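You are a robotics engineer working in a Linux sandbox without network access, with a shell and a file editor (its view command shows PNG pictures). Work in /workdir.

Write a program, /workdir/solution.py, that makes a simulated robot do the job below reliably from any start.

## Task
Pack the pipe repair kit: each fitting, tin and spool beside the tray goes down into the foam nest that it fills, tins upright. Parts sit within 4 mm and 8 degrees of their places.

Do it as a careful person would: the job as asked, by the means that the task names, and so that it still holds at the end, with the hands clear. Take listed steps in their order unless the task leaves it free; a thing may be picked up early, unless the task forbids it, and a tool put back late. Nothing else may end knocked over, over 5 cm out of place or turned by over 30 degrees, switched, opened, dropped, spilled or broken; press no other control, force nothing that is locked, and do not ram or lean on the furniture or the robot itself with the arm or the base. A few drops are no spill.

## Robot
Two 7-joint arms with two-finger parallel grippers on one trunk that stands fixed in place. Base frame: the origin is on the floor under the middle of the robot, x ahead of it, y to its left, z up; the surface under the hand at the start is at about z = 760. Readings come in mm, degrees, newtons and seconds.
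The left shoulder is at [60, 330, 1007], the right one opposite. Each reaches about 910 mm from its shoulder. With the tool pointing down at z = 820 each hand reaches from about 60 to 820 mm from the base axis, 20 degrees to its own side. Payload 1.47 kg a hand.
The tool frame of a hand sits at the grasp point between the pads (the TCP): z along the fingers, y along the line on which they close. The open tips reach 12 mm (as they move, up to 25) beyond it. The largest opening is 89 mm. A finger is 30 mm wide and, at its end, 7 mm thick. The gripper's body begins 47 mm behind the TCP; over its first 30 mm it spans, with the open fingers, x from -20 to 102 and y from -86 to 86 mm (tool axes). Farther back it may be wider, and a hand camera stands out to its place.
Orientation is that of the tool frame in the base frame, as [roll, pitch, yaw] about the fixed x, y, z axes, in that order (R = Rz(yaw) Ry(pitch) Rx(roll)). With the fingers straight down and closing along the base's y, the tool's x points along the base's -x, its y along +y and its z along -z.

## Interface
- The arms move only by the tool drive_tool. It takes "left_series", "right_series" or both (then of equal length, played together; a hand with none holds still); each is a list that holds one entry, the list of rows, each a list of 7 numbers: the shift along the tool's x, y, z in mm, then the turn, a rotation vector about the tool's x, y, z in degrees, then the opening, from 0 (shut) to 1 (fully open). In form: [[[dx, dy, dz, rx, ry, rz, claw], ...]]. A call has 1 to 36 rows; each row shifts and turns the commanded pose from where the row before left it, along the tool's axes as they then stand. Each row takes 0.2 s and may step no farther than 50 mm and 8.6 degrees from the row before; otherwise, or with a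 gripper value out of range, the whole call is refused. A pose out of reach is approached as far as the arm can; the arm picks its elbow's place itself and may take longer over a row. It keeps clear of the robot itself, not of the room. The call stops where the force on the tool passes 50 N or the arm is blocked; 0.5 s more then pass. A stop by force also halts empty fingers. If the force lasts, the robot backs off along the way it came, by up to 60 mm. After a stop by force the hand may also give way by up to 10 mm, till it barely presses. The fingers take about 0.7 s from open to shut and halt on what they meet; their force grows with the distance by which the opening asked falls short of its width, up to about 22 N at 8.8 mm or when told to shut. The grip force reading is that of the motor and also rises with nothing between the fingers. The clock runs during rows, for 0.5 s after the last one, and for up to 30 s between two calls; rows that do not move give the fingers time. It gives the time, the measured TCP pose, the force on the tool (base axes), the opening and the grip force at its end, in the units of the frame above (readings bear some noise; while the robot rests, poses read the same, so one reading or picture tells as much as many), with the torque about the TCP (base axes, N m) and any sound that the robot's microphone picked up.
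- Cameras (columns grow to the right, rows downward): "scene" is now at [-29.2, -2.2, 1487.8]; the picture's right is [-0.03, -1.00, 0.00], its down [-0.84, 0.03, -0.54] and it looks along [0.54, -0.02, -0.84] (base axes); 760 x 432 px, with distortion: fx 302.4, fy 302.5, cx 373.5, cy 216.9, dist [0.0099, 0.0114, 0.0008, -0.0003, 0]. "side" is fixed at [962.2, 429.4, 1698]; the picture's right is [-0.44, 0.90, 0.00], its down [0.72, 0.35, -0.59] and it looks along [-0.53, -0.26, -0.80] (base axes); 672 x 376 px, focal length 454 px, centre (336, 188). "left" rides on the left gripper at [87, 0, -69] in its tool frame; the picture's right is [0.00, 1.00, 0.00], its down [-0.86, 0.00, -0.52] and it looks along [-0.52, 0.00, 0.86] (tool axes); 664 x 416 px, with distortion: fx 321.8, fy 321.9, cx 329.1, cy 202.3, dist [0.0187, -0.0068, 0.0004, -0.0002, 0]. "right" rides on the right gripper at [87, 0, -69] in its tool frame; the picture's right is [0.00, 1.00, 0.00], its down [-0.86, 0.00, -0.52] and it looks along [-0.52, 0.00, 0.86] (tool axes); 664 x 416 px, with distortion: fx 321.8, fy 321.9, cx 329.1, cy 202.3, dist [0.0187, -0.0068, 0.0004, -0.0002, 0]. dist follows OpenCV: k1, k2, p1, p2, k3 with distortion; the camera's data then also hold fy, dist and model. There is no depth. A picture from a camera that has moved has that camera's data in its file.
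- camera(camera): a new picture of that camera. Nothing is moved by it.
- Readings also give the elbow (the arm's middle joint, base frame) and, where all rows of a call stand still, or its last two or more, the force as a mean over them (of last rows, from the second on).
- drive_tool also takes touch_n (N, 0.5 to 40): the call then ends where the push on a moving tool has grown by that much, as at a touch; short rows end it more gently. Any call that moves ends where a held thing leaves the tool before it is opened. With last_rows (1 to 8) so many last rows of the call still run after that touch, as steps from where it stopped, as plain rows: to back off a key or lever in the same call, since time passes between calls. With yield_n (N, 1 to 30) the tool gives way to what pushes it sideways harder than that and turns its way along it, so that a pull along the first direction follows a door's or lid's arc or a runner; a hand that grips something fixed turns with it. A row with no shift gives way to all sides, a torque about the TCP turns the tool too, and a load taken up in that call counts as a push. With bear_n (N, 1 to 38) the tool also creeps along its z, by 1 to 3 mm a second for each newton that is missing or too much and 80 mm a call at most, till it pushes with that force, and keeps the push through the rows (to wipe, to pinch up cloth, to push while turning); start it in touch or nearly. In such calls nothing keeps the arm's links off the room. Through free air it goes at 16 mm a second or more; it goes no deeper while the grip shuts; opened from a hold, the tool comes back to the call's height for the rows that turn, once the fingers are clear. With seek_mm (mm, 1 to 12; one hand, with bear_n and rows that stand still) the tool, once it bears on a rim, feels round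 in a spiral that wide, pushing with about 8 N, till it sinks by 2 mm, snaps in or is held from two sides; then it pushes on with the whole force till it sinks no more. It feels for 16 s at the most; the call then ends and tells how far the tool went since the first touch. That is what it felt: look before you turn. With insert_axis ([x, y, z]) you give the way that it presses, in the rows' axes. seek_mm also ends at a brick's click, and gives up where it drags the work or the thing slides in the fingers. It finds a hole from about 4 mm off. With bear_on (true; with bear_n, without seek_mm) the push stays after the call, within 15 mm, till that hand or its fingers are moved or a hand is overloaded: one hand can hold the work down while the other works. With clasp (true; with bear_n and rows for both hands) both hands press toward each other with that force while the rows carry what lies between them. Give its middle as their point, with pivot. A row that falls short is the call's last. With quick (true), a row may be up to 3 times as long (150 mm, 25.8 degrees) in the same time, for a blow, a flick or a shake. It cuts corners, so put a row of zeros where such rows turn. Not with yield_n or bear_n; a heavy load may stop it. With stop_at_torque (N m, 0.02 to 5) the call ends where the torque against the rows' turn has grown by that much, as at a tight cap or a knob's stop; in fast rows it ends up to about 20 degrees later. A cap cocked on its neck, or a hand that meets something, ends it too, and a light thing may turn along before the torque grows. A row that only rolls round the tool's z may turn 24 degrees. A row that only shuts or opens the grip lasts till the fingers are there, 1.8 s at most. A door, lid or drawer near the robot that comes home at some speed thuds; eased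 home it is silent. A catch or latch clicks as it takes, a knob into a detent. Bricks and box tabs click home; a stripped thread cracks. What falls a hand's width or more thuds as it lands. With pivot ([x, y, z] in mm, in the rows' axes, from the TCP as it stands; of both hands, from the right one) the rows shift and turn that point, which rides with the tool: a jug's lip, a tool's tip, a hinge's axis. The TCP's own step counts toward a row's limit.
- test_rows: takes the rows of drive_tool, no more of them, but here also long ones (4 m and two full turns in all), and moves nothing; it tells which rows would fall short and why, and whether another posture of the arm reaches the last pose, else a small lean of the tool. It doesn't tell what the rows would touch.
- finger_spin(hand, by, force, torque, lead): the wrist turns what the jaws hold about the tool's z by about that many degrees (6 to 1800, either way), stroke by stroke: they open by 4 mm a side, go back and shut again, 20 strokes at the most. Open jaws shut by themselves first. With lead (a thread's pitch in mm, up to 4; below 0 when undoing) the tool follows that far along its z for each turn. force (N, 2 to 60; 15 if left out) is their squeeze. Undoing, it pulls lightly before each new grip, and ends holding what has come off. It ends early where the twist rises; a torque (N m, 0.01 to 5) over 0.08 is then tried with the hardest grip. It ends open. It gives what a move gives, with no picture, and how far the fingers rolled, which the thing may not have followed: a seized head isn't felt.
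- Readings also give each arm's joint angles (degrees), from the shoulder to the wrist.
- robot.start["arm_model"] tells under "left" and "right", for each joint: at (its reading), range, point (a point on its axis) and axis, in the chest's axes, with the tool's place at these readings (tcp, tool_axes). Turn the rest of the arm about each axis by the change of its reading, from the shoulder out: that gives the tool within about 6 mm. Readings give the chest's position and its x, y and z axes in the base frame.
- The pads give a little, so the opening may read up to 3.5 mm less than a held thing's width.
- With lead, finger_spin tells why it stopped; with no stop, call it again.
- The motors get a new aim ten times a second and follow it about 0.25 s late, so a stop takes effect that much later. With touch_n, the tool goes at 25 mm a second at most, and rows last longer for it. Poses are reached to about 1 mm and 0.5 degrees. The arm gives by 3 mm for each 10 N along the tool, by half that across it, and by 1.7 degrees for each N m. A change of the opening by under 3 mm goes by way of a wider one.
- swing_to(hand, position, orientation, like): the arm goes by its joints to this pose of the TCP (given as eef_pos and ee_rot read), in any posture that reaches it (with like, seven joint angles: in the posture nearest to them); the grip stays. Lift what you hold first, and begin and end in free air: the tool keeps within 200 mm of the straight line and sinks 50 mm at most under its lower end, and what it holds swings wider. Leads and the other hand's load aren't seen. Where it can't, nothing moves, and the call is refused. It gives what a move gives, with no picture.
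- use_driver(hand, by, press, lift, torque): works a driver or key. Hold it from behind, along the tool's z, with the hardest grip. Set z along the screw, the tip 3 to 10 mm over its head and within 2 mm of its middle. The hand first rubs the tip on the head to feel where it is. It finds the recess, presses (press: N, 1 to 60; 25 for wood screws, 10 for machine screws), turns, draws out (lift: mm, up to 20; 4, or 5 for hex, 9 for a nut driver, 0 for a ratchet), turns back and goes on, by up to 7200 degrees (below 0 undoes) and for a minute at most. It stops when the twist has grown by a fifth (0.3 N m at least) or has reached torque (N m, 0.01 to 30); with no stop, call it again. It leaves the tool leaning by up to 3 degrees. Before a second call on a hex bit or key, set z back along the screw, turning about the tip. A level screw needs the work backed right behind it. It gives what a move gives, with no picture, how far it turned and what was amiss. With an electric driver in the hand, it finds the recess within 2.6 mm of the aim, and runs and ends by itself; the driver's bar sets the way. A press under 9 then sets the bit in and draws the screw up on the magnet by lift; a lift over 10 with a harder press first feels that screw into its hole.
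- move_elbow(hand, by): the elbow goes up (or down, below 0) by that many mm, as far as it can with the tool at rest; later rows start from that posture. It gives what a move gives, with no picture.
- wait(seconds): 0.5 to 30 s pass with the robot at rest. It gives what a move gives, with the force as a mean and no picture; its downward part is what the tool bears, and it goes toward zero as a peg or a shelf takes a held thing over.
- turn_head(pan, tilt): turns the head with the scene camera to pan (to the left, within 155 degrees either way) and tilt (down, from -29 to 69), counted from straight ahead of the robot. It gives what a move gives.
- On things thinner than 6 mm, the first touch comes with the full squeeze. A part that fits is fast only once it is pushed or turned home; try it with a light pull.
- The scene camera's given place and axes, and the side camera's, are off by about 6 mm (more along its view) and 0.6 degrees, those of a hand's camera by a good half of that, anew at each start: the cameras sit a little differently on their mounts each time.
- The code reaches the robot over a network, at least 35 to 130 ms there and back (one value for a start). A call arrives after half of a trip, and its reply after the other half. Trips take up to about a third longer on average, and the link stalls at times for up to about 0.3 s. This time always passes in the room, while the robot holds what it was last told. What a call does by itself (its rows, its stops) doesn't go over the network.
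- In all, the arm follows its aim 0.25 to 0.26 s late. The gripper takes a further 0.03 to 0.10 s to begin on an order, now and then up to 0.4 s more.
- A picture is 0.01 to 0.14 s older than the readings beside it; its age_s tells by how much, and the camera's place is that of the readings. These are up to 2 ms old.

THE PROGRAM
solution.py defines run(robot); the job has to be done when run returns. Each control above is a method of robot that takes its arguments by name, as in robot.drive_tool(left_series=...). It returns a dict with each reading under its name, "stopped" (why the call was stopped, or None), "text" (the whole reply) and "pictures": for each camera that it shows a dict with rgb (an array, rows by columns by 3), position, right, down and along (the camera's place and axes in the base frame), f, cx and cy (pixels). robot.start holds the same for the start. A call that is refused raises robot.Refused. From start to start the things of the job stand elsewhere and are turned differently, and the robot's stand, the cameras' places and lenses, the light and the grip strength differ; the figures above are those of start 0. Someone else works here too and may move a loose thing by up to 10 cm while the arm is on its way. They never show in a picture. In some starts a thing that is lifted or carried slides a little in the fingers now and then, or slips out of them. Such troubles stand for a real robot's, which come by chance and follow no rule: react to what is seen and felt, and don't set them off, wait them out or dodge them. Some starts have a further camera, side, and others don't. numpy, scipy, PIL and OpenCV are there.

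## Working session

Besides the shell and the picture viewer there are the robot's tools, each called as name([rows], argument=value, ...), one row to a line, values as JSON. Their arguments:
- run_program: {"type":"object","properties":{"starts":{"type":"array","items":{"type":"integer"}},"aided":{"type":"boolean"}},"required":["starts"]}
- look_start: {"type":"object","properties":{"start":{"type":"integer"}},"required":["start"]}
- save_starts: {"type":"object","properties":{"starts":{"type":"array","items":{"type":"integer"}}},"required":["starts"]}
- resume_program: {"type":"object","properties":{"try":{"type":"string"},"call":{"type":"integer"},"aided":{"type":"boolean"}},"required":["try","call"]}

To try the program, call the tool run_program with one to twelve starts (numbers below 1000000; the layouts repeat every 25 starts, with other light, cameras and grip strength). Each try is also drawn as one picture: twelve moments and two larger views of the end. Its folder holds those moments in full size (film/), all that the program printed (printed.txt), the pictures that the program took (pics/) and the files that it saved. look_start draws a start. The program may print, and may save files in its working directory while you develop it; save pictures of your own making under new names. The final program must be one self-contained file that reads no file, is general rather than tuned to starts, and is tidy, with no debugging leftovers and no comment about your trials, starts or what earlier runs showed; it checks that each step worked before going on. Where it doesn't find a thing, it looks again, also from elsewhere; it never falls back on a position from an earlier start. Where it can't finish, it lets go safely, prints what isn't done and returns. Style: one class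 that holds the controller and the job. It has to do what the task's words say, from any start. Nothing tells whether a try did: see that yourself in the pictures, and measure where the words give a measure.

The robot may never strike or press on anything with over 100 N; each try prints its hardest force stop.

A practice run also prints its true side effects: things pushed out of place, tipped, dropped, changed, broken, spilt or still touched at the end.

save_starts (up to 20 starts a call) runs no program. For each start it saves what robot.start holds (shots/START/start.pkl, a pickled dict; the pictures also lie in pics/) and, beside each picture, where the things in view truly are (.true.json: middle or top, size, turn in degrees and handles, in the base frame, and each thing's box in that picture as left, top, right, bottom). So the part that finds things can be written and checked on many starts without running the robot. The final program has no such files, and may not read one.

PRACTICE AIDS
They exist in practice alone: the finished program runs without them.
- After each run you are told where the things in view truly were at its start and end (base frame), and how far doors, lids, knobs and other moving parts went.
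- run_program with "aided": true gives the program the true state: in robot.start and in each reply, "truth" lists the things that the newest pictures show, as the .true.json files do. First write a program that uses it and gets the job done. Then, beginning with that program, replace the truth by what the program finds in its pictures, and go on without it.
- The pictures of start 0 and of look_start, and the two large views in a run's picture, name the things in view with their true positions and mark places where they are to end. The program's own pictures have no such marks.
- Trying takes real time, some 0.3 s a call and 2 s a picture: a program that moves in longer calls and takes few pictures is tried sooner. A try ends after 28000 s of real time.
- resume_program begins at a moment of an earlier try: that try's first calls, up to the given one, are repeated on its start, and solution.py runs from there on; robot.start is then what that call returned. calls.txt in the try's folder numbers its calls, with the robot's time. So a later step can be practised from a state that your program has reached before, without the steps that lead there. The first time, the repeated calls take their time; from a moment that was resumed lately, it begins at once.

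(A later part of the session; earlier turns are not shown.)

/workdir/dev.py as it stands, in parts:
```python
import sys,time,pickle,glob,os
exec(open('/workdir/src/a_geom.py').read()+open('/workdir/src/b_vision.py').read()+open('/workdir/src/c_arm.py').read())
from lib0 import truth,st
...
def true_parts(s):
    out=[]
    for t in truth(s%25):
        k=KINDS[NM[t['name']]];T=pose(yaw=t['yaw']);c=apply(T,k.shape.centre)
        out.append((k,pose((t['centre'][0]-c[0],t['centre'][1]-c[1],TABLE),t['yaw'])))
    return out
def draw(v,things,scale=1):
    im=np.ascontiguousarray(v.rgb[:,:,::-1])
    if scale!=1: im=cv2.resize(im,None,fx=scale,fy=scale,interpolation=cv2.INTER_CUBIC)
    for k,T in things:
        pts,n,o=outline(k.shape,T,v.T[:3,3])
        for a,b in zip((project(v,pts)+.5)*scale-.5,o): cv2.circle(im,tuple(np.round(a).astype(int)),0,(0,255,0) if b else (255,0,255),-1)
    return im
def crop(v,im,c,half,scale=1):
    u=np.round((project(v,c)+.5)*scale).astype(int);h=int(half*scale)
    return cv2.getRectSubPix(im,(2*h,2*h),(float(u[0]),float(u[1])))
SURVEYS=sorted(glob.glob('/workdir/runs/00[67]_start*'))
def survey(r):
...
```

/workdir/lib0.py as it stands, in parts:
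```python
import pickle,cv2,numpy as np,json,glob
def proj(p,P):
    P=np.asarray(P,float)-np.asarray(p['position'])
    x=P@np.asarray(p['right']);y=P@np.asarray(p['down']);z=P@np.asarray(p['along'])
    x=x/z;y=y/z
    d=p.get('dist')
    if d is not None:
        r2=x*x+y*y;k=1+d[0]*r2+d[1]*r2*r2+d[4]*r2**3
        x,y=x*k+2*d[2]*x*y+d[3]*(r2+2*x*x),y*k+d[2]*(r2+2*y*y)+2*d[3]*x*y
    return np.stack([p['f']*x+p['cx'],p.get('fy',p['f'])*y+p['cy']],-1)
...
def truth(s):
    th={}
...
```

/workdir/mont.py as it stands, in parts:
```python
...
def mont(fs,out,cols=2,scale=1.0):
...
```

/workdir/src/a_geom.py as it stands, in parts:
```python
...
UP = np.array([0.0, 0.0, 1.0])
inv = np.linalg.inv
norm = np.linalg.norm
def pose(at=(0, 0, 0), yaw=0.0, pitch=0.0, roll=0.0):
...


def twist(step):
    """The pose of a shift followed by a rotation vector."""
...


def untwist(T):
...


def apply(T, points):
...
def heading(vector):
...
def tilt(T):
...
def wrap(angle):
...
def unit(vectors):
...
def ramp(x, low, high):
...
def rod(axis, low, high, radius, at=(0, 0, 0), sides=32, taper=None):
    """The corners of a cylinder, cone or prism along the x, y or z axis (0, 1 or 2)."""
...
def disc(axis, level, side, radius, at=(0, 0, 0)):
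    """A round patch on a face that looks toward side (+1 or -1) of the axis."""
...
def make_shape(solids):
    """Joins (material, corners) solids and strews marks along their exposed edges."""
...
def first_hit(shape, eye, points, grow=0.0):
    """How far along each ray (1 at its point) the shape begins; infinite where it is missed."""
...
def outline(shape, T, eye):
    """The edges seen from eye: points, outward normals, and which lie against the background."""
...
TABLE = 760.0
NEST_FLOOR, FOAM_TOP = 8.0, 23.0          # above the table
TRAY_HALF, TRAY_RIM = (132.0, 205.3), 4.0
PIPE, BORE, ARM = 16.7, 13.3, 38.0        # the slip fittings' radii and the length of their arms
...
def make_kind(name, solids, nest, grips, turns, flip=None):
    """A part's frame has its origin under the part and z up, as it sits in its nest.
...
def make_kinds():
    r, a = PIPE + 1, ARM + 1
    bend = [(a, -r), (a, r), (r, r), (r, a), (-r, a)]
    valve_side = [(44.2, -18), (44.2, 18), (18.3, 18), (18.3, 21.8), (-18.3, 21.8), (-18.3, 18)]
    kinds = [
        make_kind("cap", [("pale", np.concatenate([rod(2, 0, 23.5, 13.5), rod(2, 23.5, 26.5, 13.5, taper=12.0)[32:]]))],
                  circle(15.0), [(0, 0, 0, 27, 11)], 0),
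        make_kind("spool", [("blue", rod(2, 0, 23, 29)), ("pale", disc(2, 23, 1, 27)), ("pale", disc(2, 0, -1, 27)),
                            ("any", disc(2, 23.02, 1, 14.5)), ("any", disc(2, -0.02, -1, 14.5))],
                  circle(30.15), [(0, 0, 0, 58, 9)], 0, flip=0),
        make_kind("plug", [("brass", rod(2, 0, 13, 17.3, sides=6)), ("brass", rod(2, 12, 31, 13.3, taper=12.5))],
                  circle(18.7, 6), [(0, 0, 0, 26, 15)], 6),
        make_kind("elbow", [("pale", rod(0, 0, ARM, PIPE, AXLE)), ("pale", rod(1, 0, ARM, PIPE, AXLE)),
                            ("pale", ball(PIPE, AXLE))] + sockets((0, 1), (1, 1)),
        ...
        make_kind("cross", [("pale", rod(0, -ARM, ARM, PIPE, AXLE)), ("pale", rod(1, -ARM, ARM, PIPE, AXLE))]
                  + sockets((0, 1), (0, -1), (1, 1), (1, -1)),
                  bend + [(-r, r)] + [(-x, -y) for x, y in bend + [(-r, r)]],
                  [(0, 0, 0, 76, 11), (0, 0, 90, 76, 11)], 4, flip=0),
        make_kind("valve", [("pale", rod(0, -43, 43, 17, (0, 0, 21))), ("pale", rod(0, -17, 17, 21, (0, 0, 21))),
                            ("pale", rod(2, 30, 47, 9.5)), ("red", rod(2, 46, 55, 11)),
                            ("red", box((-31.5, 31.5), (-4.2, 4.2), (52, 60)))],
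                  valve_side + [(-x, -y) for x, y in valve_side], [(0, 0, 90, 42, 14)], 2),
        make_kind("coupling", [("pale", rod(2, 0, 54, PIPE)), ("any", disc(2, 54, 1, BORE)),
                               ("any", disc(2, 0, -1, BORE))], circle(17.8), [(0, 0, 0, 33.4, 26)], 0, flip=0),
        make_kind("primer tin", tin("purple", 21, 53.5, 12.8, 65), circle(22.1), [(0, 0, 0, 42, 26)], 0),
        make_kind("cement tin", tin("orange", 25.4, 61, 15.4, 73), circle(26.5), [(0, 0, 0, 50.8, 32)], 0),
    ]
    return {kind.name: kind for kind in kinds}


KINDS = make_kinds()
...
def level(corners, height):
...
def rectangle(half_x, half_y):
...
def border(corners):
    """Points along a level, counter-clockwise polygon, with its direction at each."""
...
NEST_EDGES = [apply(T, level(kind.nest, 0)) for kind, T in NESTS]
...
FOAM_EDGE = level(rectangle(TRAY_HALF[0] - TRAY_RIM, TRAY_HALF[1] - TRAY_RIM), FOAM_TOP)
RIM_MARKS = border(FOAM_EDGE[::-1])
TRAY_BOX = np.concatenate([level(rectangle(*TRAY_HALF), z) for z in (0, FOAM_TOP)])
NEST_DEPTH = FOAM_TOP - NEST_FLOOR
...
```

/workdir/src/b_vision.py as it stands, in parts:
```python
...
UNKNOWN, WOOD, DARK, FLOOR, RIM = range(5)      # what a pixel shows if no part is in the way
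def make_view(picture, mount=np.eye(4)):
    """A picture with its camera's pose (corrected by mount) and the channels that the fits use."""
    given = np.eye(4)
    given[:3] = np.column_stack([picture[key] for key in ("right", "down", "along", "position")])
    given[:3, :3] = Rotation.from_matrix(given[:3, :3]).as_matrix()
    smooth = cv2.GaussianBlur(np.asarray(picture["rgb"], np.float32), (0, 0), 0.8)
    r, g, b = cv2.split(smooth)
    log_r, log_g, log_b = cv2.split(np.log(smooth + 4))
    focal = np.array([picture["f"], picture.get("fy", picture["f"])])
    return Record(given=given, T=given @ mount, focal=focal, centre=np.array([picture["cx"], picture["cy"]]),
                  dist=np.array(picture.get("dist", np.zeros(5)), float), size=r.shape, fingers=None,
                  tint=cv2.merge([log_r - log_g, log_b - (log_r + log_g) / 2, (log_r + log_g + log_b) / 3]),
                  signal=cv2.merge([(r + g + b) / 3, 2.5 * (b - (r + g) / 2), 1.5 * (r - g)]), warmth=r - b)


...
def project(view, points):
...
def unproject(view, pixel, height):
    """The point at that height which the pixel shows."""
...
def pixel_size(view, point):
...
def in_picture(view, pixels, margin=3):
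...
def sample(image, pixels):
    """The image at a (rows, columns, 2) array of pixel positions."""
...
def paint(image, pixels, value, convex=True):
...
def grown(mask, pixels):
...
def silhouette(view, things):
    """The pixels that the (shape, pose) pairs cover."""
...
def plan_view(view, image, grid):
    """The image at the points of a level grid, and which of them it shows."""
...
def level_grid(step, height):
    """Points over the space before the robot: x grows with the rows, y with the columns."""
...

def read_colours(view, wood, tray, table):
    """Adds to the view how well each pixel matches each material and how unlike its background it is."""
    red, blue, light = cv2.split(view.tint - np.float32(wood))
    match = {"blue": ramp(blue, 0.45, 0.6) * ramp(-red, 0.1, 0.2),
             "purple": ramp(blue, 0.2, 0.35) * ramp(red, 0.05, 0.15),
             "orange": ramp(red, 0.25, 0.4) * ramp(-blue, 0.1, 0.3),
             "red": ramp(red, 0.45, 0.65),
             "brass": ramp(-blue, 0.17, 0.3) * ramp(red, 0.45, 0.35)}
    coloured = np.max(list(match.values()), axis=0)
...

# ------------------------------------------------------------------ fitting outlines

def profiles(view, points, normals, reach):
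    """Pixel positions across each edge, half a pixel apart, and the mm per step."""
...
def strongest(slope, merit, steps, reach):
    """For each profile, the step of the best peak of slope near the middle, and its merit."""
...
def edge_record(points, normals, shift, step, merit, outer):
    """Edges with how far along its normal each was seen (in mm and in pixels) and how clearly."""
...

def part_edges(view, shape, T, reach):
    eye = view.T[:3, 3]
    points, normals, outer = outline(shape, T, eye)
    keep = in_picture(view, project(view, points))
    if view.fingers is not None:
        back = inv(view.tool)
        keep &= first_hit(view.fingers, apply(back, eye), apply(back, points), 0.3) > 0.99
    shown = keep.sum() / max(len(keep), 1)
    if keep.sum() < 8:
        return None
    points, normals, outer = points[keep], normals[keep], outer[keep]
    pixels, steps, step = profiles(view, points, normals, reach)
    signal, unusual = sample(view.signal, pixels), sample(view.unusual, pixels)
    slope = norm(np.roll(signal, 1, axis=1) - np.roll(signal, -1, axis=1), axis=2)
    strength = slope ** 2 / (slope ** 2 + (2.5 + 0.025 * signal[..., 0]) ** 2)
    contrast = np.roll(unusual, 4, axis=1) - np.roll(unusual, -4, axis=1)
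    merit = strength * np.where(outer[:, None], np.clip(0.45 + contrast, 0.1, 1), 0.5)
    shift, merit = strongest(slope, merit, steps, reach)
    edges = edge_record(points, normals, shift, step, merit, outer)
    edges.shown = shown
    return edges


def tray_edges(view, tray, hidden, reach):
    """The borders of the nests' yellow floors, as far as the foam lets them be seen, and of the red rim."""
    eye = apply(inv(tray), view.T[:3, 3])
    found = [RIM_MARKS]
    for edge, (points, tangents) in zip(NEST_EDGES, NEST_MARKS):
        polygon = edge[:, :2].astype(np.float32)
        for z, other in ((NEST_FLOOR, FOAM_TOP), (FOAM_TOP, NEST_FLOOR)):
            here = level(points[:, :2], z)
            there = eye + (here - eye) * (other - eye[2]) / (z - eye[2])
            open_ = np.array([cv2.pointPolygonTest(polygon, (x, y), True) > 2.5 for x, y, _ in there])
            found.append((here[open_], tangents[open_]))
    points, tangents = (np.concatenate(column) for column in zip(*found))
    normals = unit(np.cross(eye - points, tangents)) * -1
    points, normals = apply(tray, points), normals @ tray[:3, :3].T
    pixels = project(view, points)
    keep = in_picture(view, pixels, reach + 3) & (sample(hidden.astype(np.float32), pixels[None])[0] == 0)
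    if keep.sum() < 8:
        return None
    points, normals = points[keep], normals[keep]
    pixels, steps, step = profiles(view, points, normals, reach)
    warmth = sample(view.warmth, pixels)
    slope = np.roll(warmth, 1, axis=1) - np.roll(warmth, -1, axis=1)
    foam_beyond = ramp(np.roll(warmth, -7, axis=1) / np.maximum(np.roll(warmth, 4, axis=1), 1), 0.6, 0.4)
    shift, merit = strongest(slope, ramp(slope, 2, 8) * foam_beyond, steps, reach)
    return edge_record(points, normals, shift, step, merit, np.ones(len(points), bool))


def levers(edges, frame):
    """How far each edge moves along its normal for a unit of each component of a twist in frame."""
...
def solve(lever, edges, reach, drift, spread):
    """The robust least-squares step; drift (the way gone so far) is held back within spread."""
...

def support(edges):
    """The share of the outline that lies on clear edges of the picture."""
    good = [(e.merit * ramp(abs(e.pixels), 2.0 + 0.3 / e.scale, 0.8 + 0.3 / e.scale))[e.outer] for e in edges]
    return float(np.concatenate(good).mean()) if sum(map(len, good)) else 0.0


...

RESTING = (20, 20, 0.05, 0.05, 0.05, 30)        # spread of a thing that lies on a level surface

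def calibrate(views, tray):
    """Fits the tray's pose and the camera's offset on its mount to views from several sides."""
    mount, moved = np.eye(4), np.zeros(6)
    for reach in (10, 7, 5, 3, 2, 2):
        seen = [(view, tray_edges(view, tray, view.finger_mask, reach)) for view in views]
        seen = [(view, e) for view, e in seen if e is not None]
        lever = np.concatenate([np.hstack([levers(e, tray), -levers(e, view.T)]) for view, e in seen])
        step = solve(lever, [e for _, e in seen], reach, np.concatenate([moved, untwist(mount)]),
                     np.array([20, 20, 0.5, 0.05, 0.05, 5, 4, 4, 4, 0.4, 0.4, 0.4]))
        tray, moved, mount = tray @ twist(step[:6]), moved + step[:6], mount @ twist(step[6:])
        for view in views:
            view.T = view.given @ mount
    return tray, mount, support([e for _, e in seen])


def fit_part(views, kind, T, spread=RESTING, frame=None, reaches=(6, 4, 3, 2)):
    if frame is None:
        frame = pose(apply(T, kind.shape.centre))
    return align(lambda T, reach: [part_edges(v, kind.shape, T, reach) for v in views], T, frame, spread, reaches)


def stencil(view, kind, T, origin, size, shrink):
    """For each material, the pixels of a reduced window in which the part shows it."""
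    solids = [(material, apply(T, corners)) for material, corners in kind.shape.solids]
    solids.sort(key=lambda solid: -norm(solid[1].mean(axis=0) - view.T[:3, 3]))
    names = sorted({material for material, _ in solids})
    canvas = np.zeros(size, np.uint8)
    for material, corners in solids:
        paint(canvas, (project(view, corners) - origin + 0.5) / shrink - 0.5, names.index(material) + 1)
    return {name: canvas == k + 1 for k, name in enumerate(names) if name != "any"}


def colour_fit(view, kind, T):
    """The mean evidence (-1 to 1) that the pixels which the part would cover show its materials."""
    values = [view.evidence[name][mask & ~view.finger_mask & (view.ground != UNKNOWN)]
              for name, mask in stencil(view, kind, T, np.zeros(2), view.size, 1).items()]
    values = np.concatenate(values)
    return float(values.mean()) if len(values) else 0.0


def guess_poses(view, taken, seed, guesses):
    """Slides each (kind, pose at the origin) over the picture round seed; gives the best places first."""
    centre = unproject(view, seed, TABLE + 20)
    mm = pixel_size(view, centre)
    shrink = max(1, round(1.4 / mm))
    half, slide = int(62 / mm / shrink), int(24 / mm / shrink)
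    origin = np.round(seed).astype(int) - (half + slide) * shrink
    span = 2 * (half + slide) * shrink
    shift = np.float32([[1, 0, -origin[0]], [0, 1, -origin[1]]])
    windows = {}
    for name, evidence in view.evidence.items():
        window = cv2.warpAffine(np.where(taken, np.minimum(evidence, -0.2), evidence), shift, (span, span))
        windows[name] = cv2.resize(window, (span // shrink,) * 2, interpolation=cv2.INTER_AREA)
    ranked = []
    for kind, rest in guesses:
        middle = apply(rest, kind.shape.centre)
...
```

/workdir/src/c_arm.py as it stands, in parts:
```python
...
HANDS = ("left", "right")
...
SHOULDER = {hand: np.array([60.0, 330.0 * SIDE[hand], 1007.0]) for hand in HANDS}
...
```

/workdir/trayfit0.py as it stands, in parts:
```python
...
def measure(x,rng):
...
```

```bash
cd /workdir; python - <<'E'
s=open('src/b_vision.py').read()
a=s.index('def read_colours(');b=s.index('# ------------------------------------------------------------------ fitting outlines')
s=s[:a]+'''def wood_colour(views, tray):
    """The table's tint at a few levels of light, as one camera shows it round the tray."""
    grid = level_grid(4.0, TABLE)
    beyond = (abs(apply(inv(tray), grid))[..., :2] - TRAY_HALF).max(axis=-1)
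    tints = np.concatenate([tint[seen & (beyond > 15) & (beyond < 110)]
                            for tint, seen in (plan_view(view, view.tint, grid) for view in views)])
    tints = tints[tints[:, 2].argsort()]
    return np.array([np.median(tints[int(low * len(tints)):int(high * len(tints))], axis=0)
                     for low, high in ((0.35, 0.65), (0.65, 0.8), (0.8, 0.9), (0.9, 0.96))])


def against_wood(view, wood):
    """How much redder, bluer and lighter than the table each pixel is."""
    red, blue, light = cv2.split(view.tint)
    usual = [np.interp(light, wood[:, 2], wood[:, k]).astype(np.float32) for k in (0, 1)]
    return red - usual[0], blue - usual[1], light - np.float32(wood[0, 2])


def table_outline(views, tray):
    """The corners of the wooden top that the tray stands on."""
    grid = level_grid(4.0, TABLE)
    top = (abs(apply(inv(tray), grid))[..., :2] < np.add(TRAY_HALF, 30)).all(axis=-1)
    votes, count = np.zeros((2, *top.shape))
    for view in views:
        red, blue, light = against_wood(view, view.wood)
        woody, seen = plan_view(view, np.float32((abs(red) < 0.15) & (abs(blue) < 0.13) & (light > -0.8)), grid)
        votes += seen * woody
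        count += seen
    top |= votes > 0.45 * count
    _, labels = cv2.connectedComponents(cv2.morphologyEx(top.astype(np.uint8), cv2.MORPH_OPEN, np.ones((7, 7), np.uint8)))
    middle = np.unravel_index(norm(grid - tray[:3, 3], axis=-1).argmin(), top.shape)
    return cv2.convexHull(np.float32(grid[labels == labels[middle]][:, :2]))[:, 0].astype(float)


def read_colours(view, tray, table):
    """Adds to the view how well each pixel matches each material and how unlike its background it is."""
    red, blue, light = against_wood(view, view.wood)
    match = {"blue": ramp(blue, 0.45, 0.6) * ramp(-red, 0.1, 0.2),
             "purple": ramp(blue, 0.2, 0.35) * ramp(red, 0.05, 0.15),
             "orange": ramp(red, 0.25, 0.4) * ramp(-blue, 0.1, 0.3),
             "red": ramp(red, 0.45, 0.65),
             "brass": ramp(-blue, 0.17, 0.3) * ramp(red, 0.45, 0.35)}
    coloured = np.max(list(match.values()), axis=0)
    pale = ramp(blue, 0.06, 0.14)
    dark = ramp(light, -0.6, -1.0) * (1 - coloured)
    woody = 1 - np.maximum(coloured, pale)

    ground = np.full(view.size, UNKNOWN, np.uint8)
    edge = border(level(table, TABLE))[0]
    paint(ground, project(view, edge[(edge - view.T[:3, 3]) @ view.T[:3, 2] > 30]), WOOD)
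    paint(ground, project(view, apply(tray, TRAY_SHAPE.corners + 1.5 * np.sign(TRAY_SHAPE.corners) * (1, 1, 0))), RIM)
    paint(ground, project(view, apply(tray, FOAM_EDGE)), DARK)
    floors, mouths = np.zeros((2, *view.size), np.uint8)
    for edge in NEST_EDGES:
        paint(floors, project(view, apply(tray, edge)), 1, convex=False)
        paint(mouths, project(view, apply(tray, edge + NEST_DEPTH * UP)), 1, convex=False)
    ground[grown(floors & mouths, 2)] = FLOOR
    ground[view.finger_mask] = UNKNOWN
    view.ground, view.tray = ground, tray

    usual = np.choose(ground, [np.maximum(0.5, dark), woody, dark, np.maximum(match["brass"], dark),
                               np.maximum(ramp(red, 0.15, 0.3), dark)]).astype(np.float32)
    view.unusual = 1 - usual
    match["pale"] = pale * (1 - coloured) * np.where(ground > WOOD, 1 - dark, 1)
    for label in ("purple", "orange"):
        match[label] = np.maximum(match[label], 0.7 * (1 - coloured) * ramp(light, -1.3, -1.0))
    match["brass"] = np.maximum(match["brass"], 0.7 * match["pale"] * ramp(light, -0.2, 0.0))
    evidence = {name: m - usual - 0.5 * (1 - m) * (1 - usual) for name, m in match.items()}
    evidence["wall"] = np.maximum(evidence["pale"], (1 - coloured) * (1.4 * ramp(blue, 0, 0.12) - 0.4) - (ground > WOOD))
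    evidence["any"] = 0.7 * view.unusual - 0.1
    view.evidence = {name: np.float32(e * (ground != UNKNOWN)) for name, e in evidence.items()}


'''+s[b:]
s=s.replace("(log_r + log_g + log_b) / 3]),","(log_r + log_g) / 2]),")
s=s.replace("np.array([20, 20, 0.5, 0.05, 0.05, 5, 4, 4, 4, 0.4, 0.4, 0.4])","np.array([20, 20, 0.5, 0.05, 0.05, 5, 4, 4, 7, 0.4, 0.4, 0.4])")
a=s.index('def part_edges(');b=s.index('def tray_edges(')
s=s[:a]+'''def middle_of(part):
    return apply(part.T, part.kind.shape.centre)


def neighbours(view, kind, T):
    """The known parts that stand near a part at T, but not in its place, and may hide some of it."""
    eye, middle = view.T[:3, 3], apply(T, kind.shape.centre)
    ray = unit(middle - eye)
    return [(part.kind.shape, part.T) for part in view.parts for way in [middle_of(part) - middle]
            if norm(way) > 25 and way @ ray < 10 and norm(np.cross(way, ray)) < kind.radius + part.kind.radius]


def part_edges(view, kind, T, reach):
    eye = view.T[:3, 3]
    points, normals, outer = outline(kind.shape, T, eye)
    keep = in_picture(view, project(view, points))
    if keep.sum() < 8:
        return None
    for shape, where in [(view.fingers, view.tool), (TRAY_SHAPE, view.tray)] + neighbours(view, kind, T):
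        back = inv(where)
        keep &= first_hit(shape, apply(back, eye), apply(back, points), 0.3) > 0.99
    shown = keep.mean()
    if keep.sum() < 8:
        return None
    points, normals, outer = points[keep], normals[keep], outer[keep]
    pixels, steps, step = profiles(view, points, normals, reach)
    signal, unusual = sample(view.signal, pixels), sample(view.unusual, pixels)
    slope = norm(np.roll(signal, 1, axis=1) - np.roll(signal, -1, axis=1), axis=2)
    strength = slope ** 2 / (slope ** 2 + (2.5 + 0.025 * signal[..., 0]) ** 2)
    contrast = np.roll(unusual, 4, axis=1) - np.roll(unusual, -4, axis=1)
    merit = strength * np.where(outer[:, None], np.clip(0.55 + contrast, 0.1, 1), 0.5)
    shift, merit = strongest(slope, merit, steps, reach)
    edges = edge_record(points, normals, shift, step, merit, outer)
    edges.shown = shown
    return edges


'''+s[b:]
a=s.index('def support(');b=s.index('RESTING =')
s=s[:a]+'''def agreement(edges):
    """For each point of an outline, how well it lies on a clear edge of the picture (0 to 1)."""
    return edges.merit * ramp(abs(edges.pixels), 2.0 + 0.3 / edges.scale, 0.8 + 0.3 / edges.scale)


def support(edges):
    good = [agreement(e)[e.outer] for e in edges if e is not None]
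    return float(np.concatenate(good).mean()) if sum(map(len, good)) else 0.0


def align(measure, T, frame, spread, reaches):
    """Moves T by twists in frame till the edges that measure(T, reach) finds lie on the model's."""
    moved = np.eye(4)
    for reach in reaches:
        edges = [e for e in measure(frame @ moved @ inv(frame) @ T, reach) if e is not None]
        if not edges:
            return T
        lever = np.concatenate([levers(e, frame @ pose(moved[:3, 3])) for e in edges])
        step = solve(lever, edges, reach, untwist(moved), np.asarray(spread, float))
        moved = pose(moved[:3, 3]) @ twist(step) @ pose(-moved[:3, 3]) @ moved
    return frame @ moved @ inv(frame) @ T


'''+s[b:]
a=s.index('def fit_part(')
s=s[:a]+'''def fit_part(views, kind, T, spread=RESTING, frame=None, reaches=(6, 4, 3, 2)):
    """Fits a part's outline to the views and judges the result."""
    middle = apply(T, kind.shape.centre)
    views = [view for view in views if in_picture(view, project(view, middle), -15)]
    T = align(lambda T, reach: [part_edges(view, kind, T, reach) for view in views],
              T, pose(middle) if frame is None else frame, spread, reaches)
    return judge(views, kind, T)


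def on_tray(tray, point, margin=0.0):
    return bool((abs(apply(inv(tray), point))[:2] < np.add(TRAY_HALF, margin)).all())


def stencil(view, kind, T, origin, size, shrink):
    """For each material, the pixels of a reduced window in which the part shows it."""
    solids = [(material, apply(T, corners)) for material, corners in kind.shape.solids]
    solids.sort(key=lambda solid: -norm(solid[1].mean(axis=0) - view.T[:3, 3]))
    floor = TABLE + FOAM_TOP if on_tray(view.tray, T[:3, 3]) else -np.inf
    names = sorted({material for material, _ in solids})
    canvas = np.zeros(size, np.uint8)
    for material, corners in solids:
        if corners[:, 2].max() > floor:
            pixels = project(view, np.maximum(corners, (-np.inf, -np.inf, floor)))
            paint(canvas, (pixels - origin + 0.5) / shrink - 0.5, names.index(material) + 1)
    return {name: canvas == k + 1 for k, name in enumerate(names)}


def colour_fit(view, kind, T):
    """The evidence that the pixels which the part would cover show its materials, and their area (both mm^2)."""
    pixels = project(view, apply(T, kind.shape.corners))
    low, high = (np.clip(corner, 0, view.size[::-1]).astype(int) for corner in (pixels.min(axis=0), pixels.max(axis=0) + 1))
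    window = np.s_[low[1]:high[1], low[0]:high[0]]
    clear = view.ground[window] != UNKNOWN
    if not clear.any():
        return np.zeros(2)
    clear &= ~silhouette(view, neighbours(view, kind, T))[window]
    values = np.concatenate([view.evidence[name][window][mask & clear]
                             for name, mask in stencil(view, kind, T, low, clear.shape, 1).items()])
    return np.array([values.sum(), len(values)]) * pixel_size(view, apply(T, kind.shape.centre)) ** 2


def judge(views, kind, T):
    """A part with its quality (up to 1), the score that ranks rival fits, and how many whole views show it."""
    edges = [e for view in views for e in [part_edges(view, kind, T, 3)] if e is not None]
    evidence, area = sum((colour_fit(view, kind, T) for view in views), np.zeros(2))
    score = evidence + 15 * sum((agreement(e) - np.where(e.outer, 0.35, 0.2)).sum() for e in edges)
    return Record(kind=kind, T=T, quality=0.6 * support(edges) + 0.4 * evidence / max(area, 1), score=score,
                  shown=sum(e.shown for e in edges), nest=None)


def guess_poses(view, taken, seed, guesses):
    """Slides each (kind, pose at the origin) over the picture round seed; gives the best places first."""
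    centre = unproject(view, seed, TABLE + 20)
    mm = pixel_size(view, centre)
    shrink = max(1, round(1.6 / mm))
    half, slide = int(62 / mm / shrink), int(28 / mm / shrink)
    origin = np.round(seed).astype(int) - (half + slide) * shrink
    span = 2 * (half + slide) * shrink
    shift = np.float32([[1, 0, -origin[0]], [0, 1, -origin[1]]])
    windows = {}
    for name, evidence in view.evidence.items():
        window = cv2.warpAffine(np.where(taken, np.minimum(evidence, -0.2), evidence), shift, (span, span))
        windows[name] = cv2.resize(window, (span // shrink,) * 2, interpolation=cv2.INTER_AREA)
    ranked = []
    for kind, rest in guesses:
        middle = apply(rest, kind.shape.centre)
        T = pose(unproject(view, seed, middle[2]) - middle) @ rest
        masks = stencil(view, kind, T, origin + slide * shrink, (2 * half, 2 * half), shrink)
        score = sum(cv2.matchTemplate(windows[name], mask.astype(np.float32), cv2.TM_CCORR)
                    for name, mask in masks.items())
        _, best, _, where = cv2.minMaxLoc(score)
        place = unproject(view, seed + (np.array(where) - slide) * shrink, middle[2])
        ranked.append((best, kind, pose(place - middle) @ rest))
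    return sorted(ranked, key=lambda guess: -guess[0])


def upright_guesses(kind, height=TABLE):
    yaws = np.arange(0, 360 / kind.turns, 15) if kind.turns else [0]
    return [(kind, pose((0, 0, height), yaw)) for yaw in yaws]


def identify(views, view, taken, seed, guesses):
    """The part that best explains, in all views, what lies round seed in one of them."""
    ranked, fits = guess_poses(view, taken, seed, guesses), []
    for score, kind, T in ranked:
        if score <= 0.45 * ranked[0][0] or len(fits) == 8:
            break
        rivals = [fit for fit in fits if fit.kind is kind]
        if len(rivals) < 2 and not any(tilt(T) < 5 and abs(untwist(inv(fit.T) @ T)[5]) < 20 for fit in rivals):
            fits.append(fit_part(views, kind, fit_part([view], kind, T, reaches=(6, 4)).T, reaches=(5, 3, 2)))
    return max(fits, key=lambda fit: fit.score, default=None)


def blobs(view, mask):
    """The middles and areas (mm^2) of the mask's patches that are large enough for a part."""
    solid = cv2.morphologyEx(mask.astype(np.uint8), cv2.MORPH_CLOSE, np.ones((3, 3), np.uint8))
    count, _, stats, middles = cv2.connectedComponentsWithStats(cv2.morphologyEx(
        solid, cv2.MORPH_OPEN, np.ones((3, 3), np.uint8)))
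    found = []
    for k in range(1, count):
        place = unproject(view, middles[k], TABLE + 20)
        area = stats[k, cv2.CC_STAT_AREA] * pixel_size(view, place) ** 2
        if area > 200:
            found.append(Record(view=view, area=area, middle=middles[k], place=place))
    return found


'''
open('src/b_vision.py','w').write(s)
s=open('src/a_geom.py').read()
s=s.replace("TRAY_BOX = np.concatenate([level(rectangle(*TRAY_HALF), z) for z in (0, FOAM_TOP)])",'TRAY_SHAPE = make_shape([("dark", np.concatenate([level(rectangle(*TRAY_HALF), z) for z in (0, FOAM_TOP)]))])')
s=s.replace('''make_kind("cap", [("pale", np.concatenate([rod(2, 0, 23.5, 13.5), rod(2, 23.5, 26.5, 13.5, taper=12.0)[32:]]))],''','''make_kind("cap", [("wall", np.concatenate([rod(2, 0, 23.5, 13.5), rod(2, 23.5, 26.5, 13.5, taper=12.0)[32:]])),
                          ("pale", disc(2, 26.5, 1, 11.9))],''')
s=s.replace('''make_kind("coupling", [("pale", rod(2, 0, 54, PIPE)), ("any", disc(2, 54, 1, BORE)),''','''make_kind("coupling", [("wall", rod(2, 0, 54, PIPE)), ("any", disc(2, 54, 1, BORE)),''')
open('src/a_geom.py','w').write(s)
E
cat > t7.py <<'E'
from dev import *
def clash(a,b):
    d=norm(middle_of(a)[:2]-middle_of(b)[:2])
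    if d>a.kind.radius+b.kind.radius: return False
    p=apply(inv(b.T)@a.T,np.vstack([a.kind.shape.cloud,a.kind.shape.centre]));s=b.kind.shape
    return d<20 or np.maximum.reduceat(p@s.planes[:,:3].T+s.planes[:,3],s.first,axis=1).min()<-4
def find_parts(views,parts,log=None):
    for v in views: v.parts=parts
    G=[g for k in KINDS.values() for g in upright_guesses(k)]
    doubtful=[]
    for rnd in range(2):
        def taken(v): return grown(silhouette(v,[(p.kind.shape,p.T) for p in parts]),3)
        B=[b for v in views for b in blobs(v,(v.unusual>.5)&(v.ground==WOOD)&~taken(v)) if min(norm(b.place[:2]-s[:2]) for s in SHOULDER.values())<740]
        n=len(parts)
        for b in B:
            v=b.view;u,w=np.round(b.middle).astype(int)
            clear=cv2.distanceTransform(np.pad(~v.finger_mask,1).astype(np.uint8),cv2.DIST_L2,3)[w+1,u+1]*pixel_size(v,b.place)
            b.key=-min(clear,50)+norm(b.place[:2]-v.T[:2,3])/20-min(b.area,600)/20
        for b in sorted(B,key=lambda b:b.key):
            t=taken(b.view);u,w=np.round(b.middle).astype(int)
            if t[w,u]: continue
            if sum(norm(middle_of(d)[:2]-b.place[:2])<35 for d in doubtful)>=3: continue
            f=identify(views,b.view,t,b.middle,G)
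            if f is None or any(clash(f,p) for p in parts): continue
            if f.quality>.65 and f.shown>.8: parts.append(f)
            else: doubtful.append(f)
        if len(parts)==18 or len(parts)==n: break
    for f in sorted(doubtful,key=lambda f:-f.score):
        if not any(clash(f,p) for p in parts) and f.quality>.35: parts.append(f)
    return parts
def prep(r):
    s,tray,V=survey(r)
    for h in HANDS:
        w=wood_colour(V[h],tray)
        for v in V[h]: v.wood=w
    views=V['left']+V['right'];table=table_outline(views,tray)
    for v in views: read_colours(v,tray,table);v.parts=[]
    return s,tray,table,views
if __name__=='__main__':
  for r in SURVEYS[int(sys.argv[1])::2]:
    t0=time.time();s,tray,table,views=prep(r);t1=time.time()
    parts=find_parts(views,[]);P=true_parts(s);out=[]
    for p in parts:
        k,T=min(P,key=lambda t:norm(apply(t[1],t[0].shape.centre)[:2]-middle_of(p)[:2]));d=middle_of(p)[:2]-apply(T,k.shape.centre)[:2]
        dy=wrap((heading(p.T[:,0])-heading(T[:,0]))*k.turns)/max(1,k.turns)
        if k is p.kind and norm(d)<15:
            if norm(d)>1.8 or abs(dy)>3 or p.quality<.7: out.append('%s %.2f(%.1f %.1f %.0f)'%(k.name,p.quality,*d,dy))
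        else: out.append('?%s %.2f s%.1f@%.0f,%.0f'%(p.kind.name,p.quality,p.shown,*middle_of(p)[:2]))
    miss=[k.name for k,T in P if not any(p.kind is k and norm(middle_of(p)[:2]-apply(T,k.shape.centre)[:2])<15 for p in parts)]
    print(s,len(parts),'table',table.min(0),table.max(0),'%.0fs %.0fs'%(t1-t0,time.time()-t1),'MISS',miss,'; '.join(out),flush=True)
    pickle.dump([(p.kind.name,p.T) for p in parts],open(r+'/parts.pkl','wb'))
E
export OMP_NUM_THREADS=1 OPENBLAS_NUM_THREADS=1; (python t7.py 0 > o0.txt 2>&1 &  python t7.py 1 > o1.txt 2>&1; wait); cat o0.txt o1.txt
```

```text
1 19 table [ 216. -704.] [824. 520.] 2s 19s MISS [] ?cap 0.80 s2.8@343,-331; ?cap 0.64 s5.6@283,-49; plug 0.55(1.6 -0.4 -0); ?cap 0.50 s0.8@810,206
4 20 table [ 216. -708.] [824. 572.] 2s 20s MISS ['plug'] ?cap 0.89 s3.0@265,85; ?cap 0.82 s4.3@241,-27; ?coupling 0.46 s0.8@795,257; ?cap 0.41 s2.0@411,487; ?tee 0.45 s1.0@722,-632
13 19 table [ 216. -704.] [820. 520.] 2s 15s MISS [] ?cap 0.98 s1.0@480,-409; cap 0.69(1.4 -0.0 0); ?cap 0.66 s5.0@274,-48; coupling 0.69(0.3 -0.9 0); coupling 0.61(0.0 -0.6 0); ?coupling 0.43 s0.6@793,205
19 19 table [ 216. -704.] [828. 520.] 2s 15s MISS [] ?cap 0.89 s3.0@297,99; plug 0.83(-0.5 0.3 4); ?cap 0.89 s3.3@279,-278; ?coupling 0.41 s1.2@796,207
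7 18 table [ 216. -708.] [828. 472.] 1s 14s MISS [] ?cap 0.86 s3.0@279,61; ?cap 0.81 s3.7@258,-109
2 19 table [ 216. -700.] [820. 424.] 2s 17s MISS [] ?cap 0.80 s3.0@300,-51; ?cap 0.86 s3.3@275,4; plug 0.71(0.1 0.4 13); ?coupling 0.35 s2.0@241,-452
10 19 table [ 216. -712.] [828. 520.] 2s 20s MISS [] ?cap 0.92 s3.4@571,-178; ?cap 0.73 s3.7@282,-130; valve 0.63(-1.0 0.0 -1); ?cap 0.54 s0.8@811,208
16 18 table [ 216. -716.] [832. 424.] 2s 20s MISS [] coupling 0.67(-0.2 0.5 0); ?cap 0.82 s2.0@373,-426; ?cap 0.71 s3.0@288,-53; plug 0.69(-0.7 0.4 -1); valve 0.61(-0.3 0.3 1)
23 19 table [ 216. -716.] [832. 568.] 2s 19s MISS [] ?cap 0.79 s4.4@366,-186; ?cap 0.78 s4.0@267,172; valve 0.66(1.5 -1.7 1); coupling 0.60(-0.1 -0.8 0); cap 0.60(2.5 -2.5 0); ?coupling 0.36 s1.2@796,256
```

```bash
cd /workdir; cat > t8.py <<'E'
from t7 import *
ims=[]
for r,name in (('runs/006_start4','plug'),('runs/006_start1','plug'),('runs/007_start10','valve'),('runs/007_start16','valve'),('runs/007_start23','valve')):
    s,tray,table,views=prep('/workdir/'+r);n=0
    for k,T in true_parts(s):
        if k.name!=name: continue
        for v in views:
            c=apply(T,k.shape.centre);u=project(v,c)
            if in_picture(v,u,25) and not v.finger_mask[int(u[1]),int(u[0])] and n<7:
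                ims.append(crop(v,draw(v,[(k,T)] if n%2 else [],4 if name=='plug' else 2),c,28 if name=='plug' else 56,4 if name=='plug' else 2));n+=1
    while len(ims)%7: ims.append(ims[-1]*0)
mont(ims,'v/a.png',7,1)
E
python t8.py
```

```text
(no output)
```

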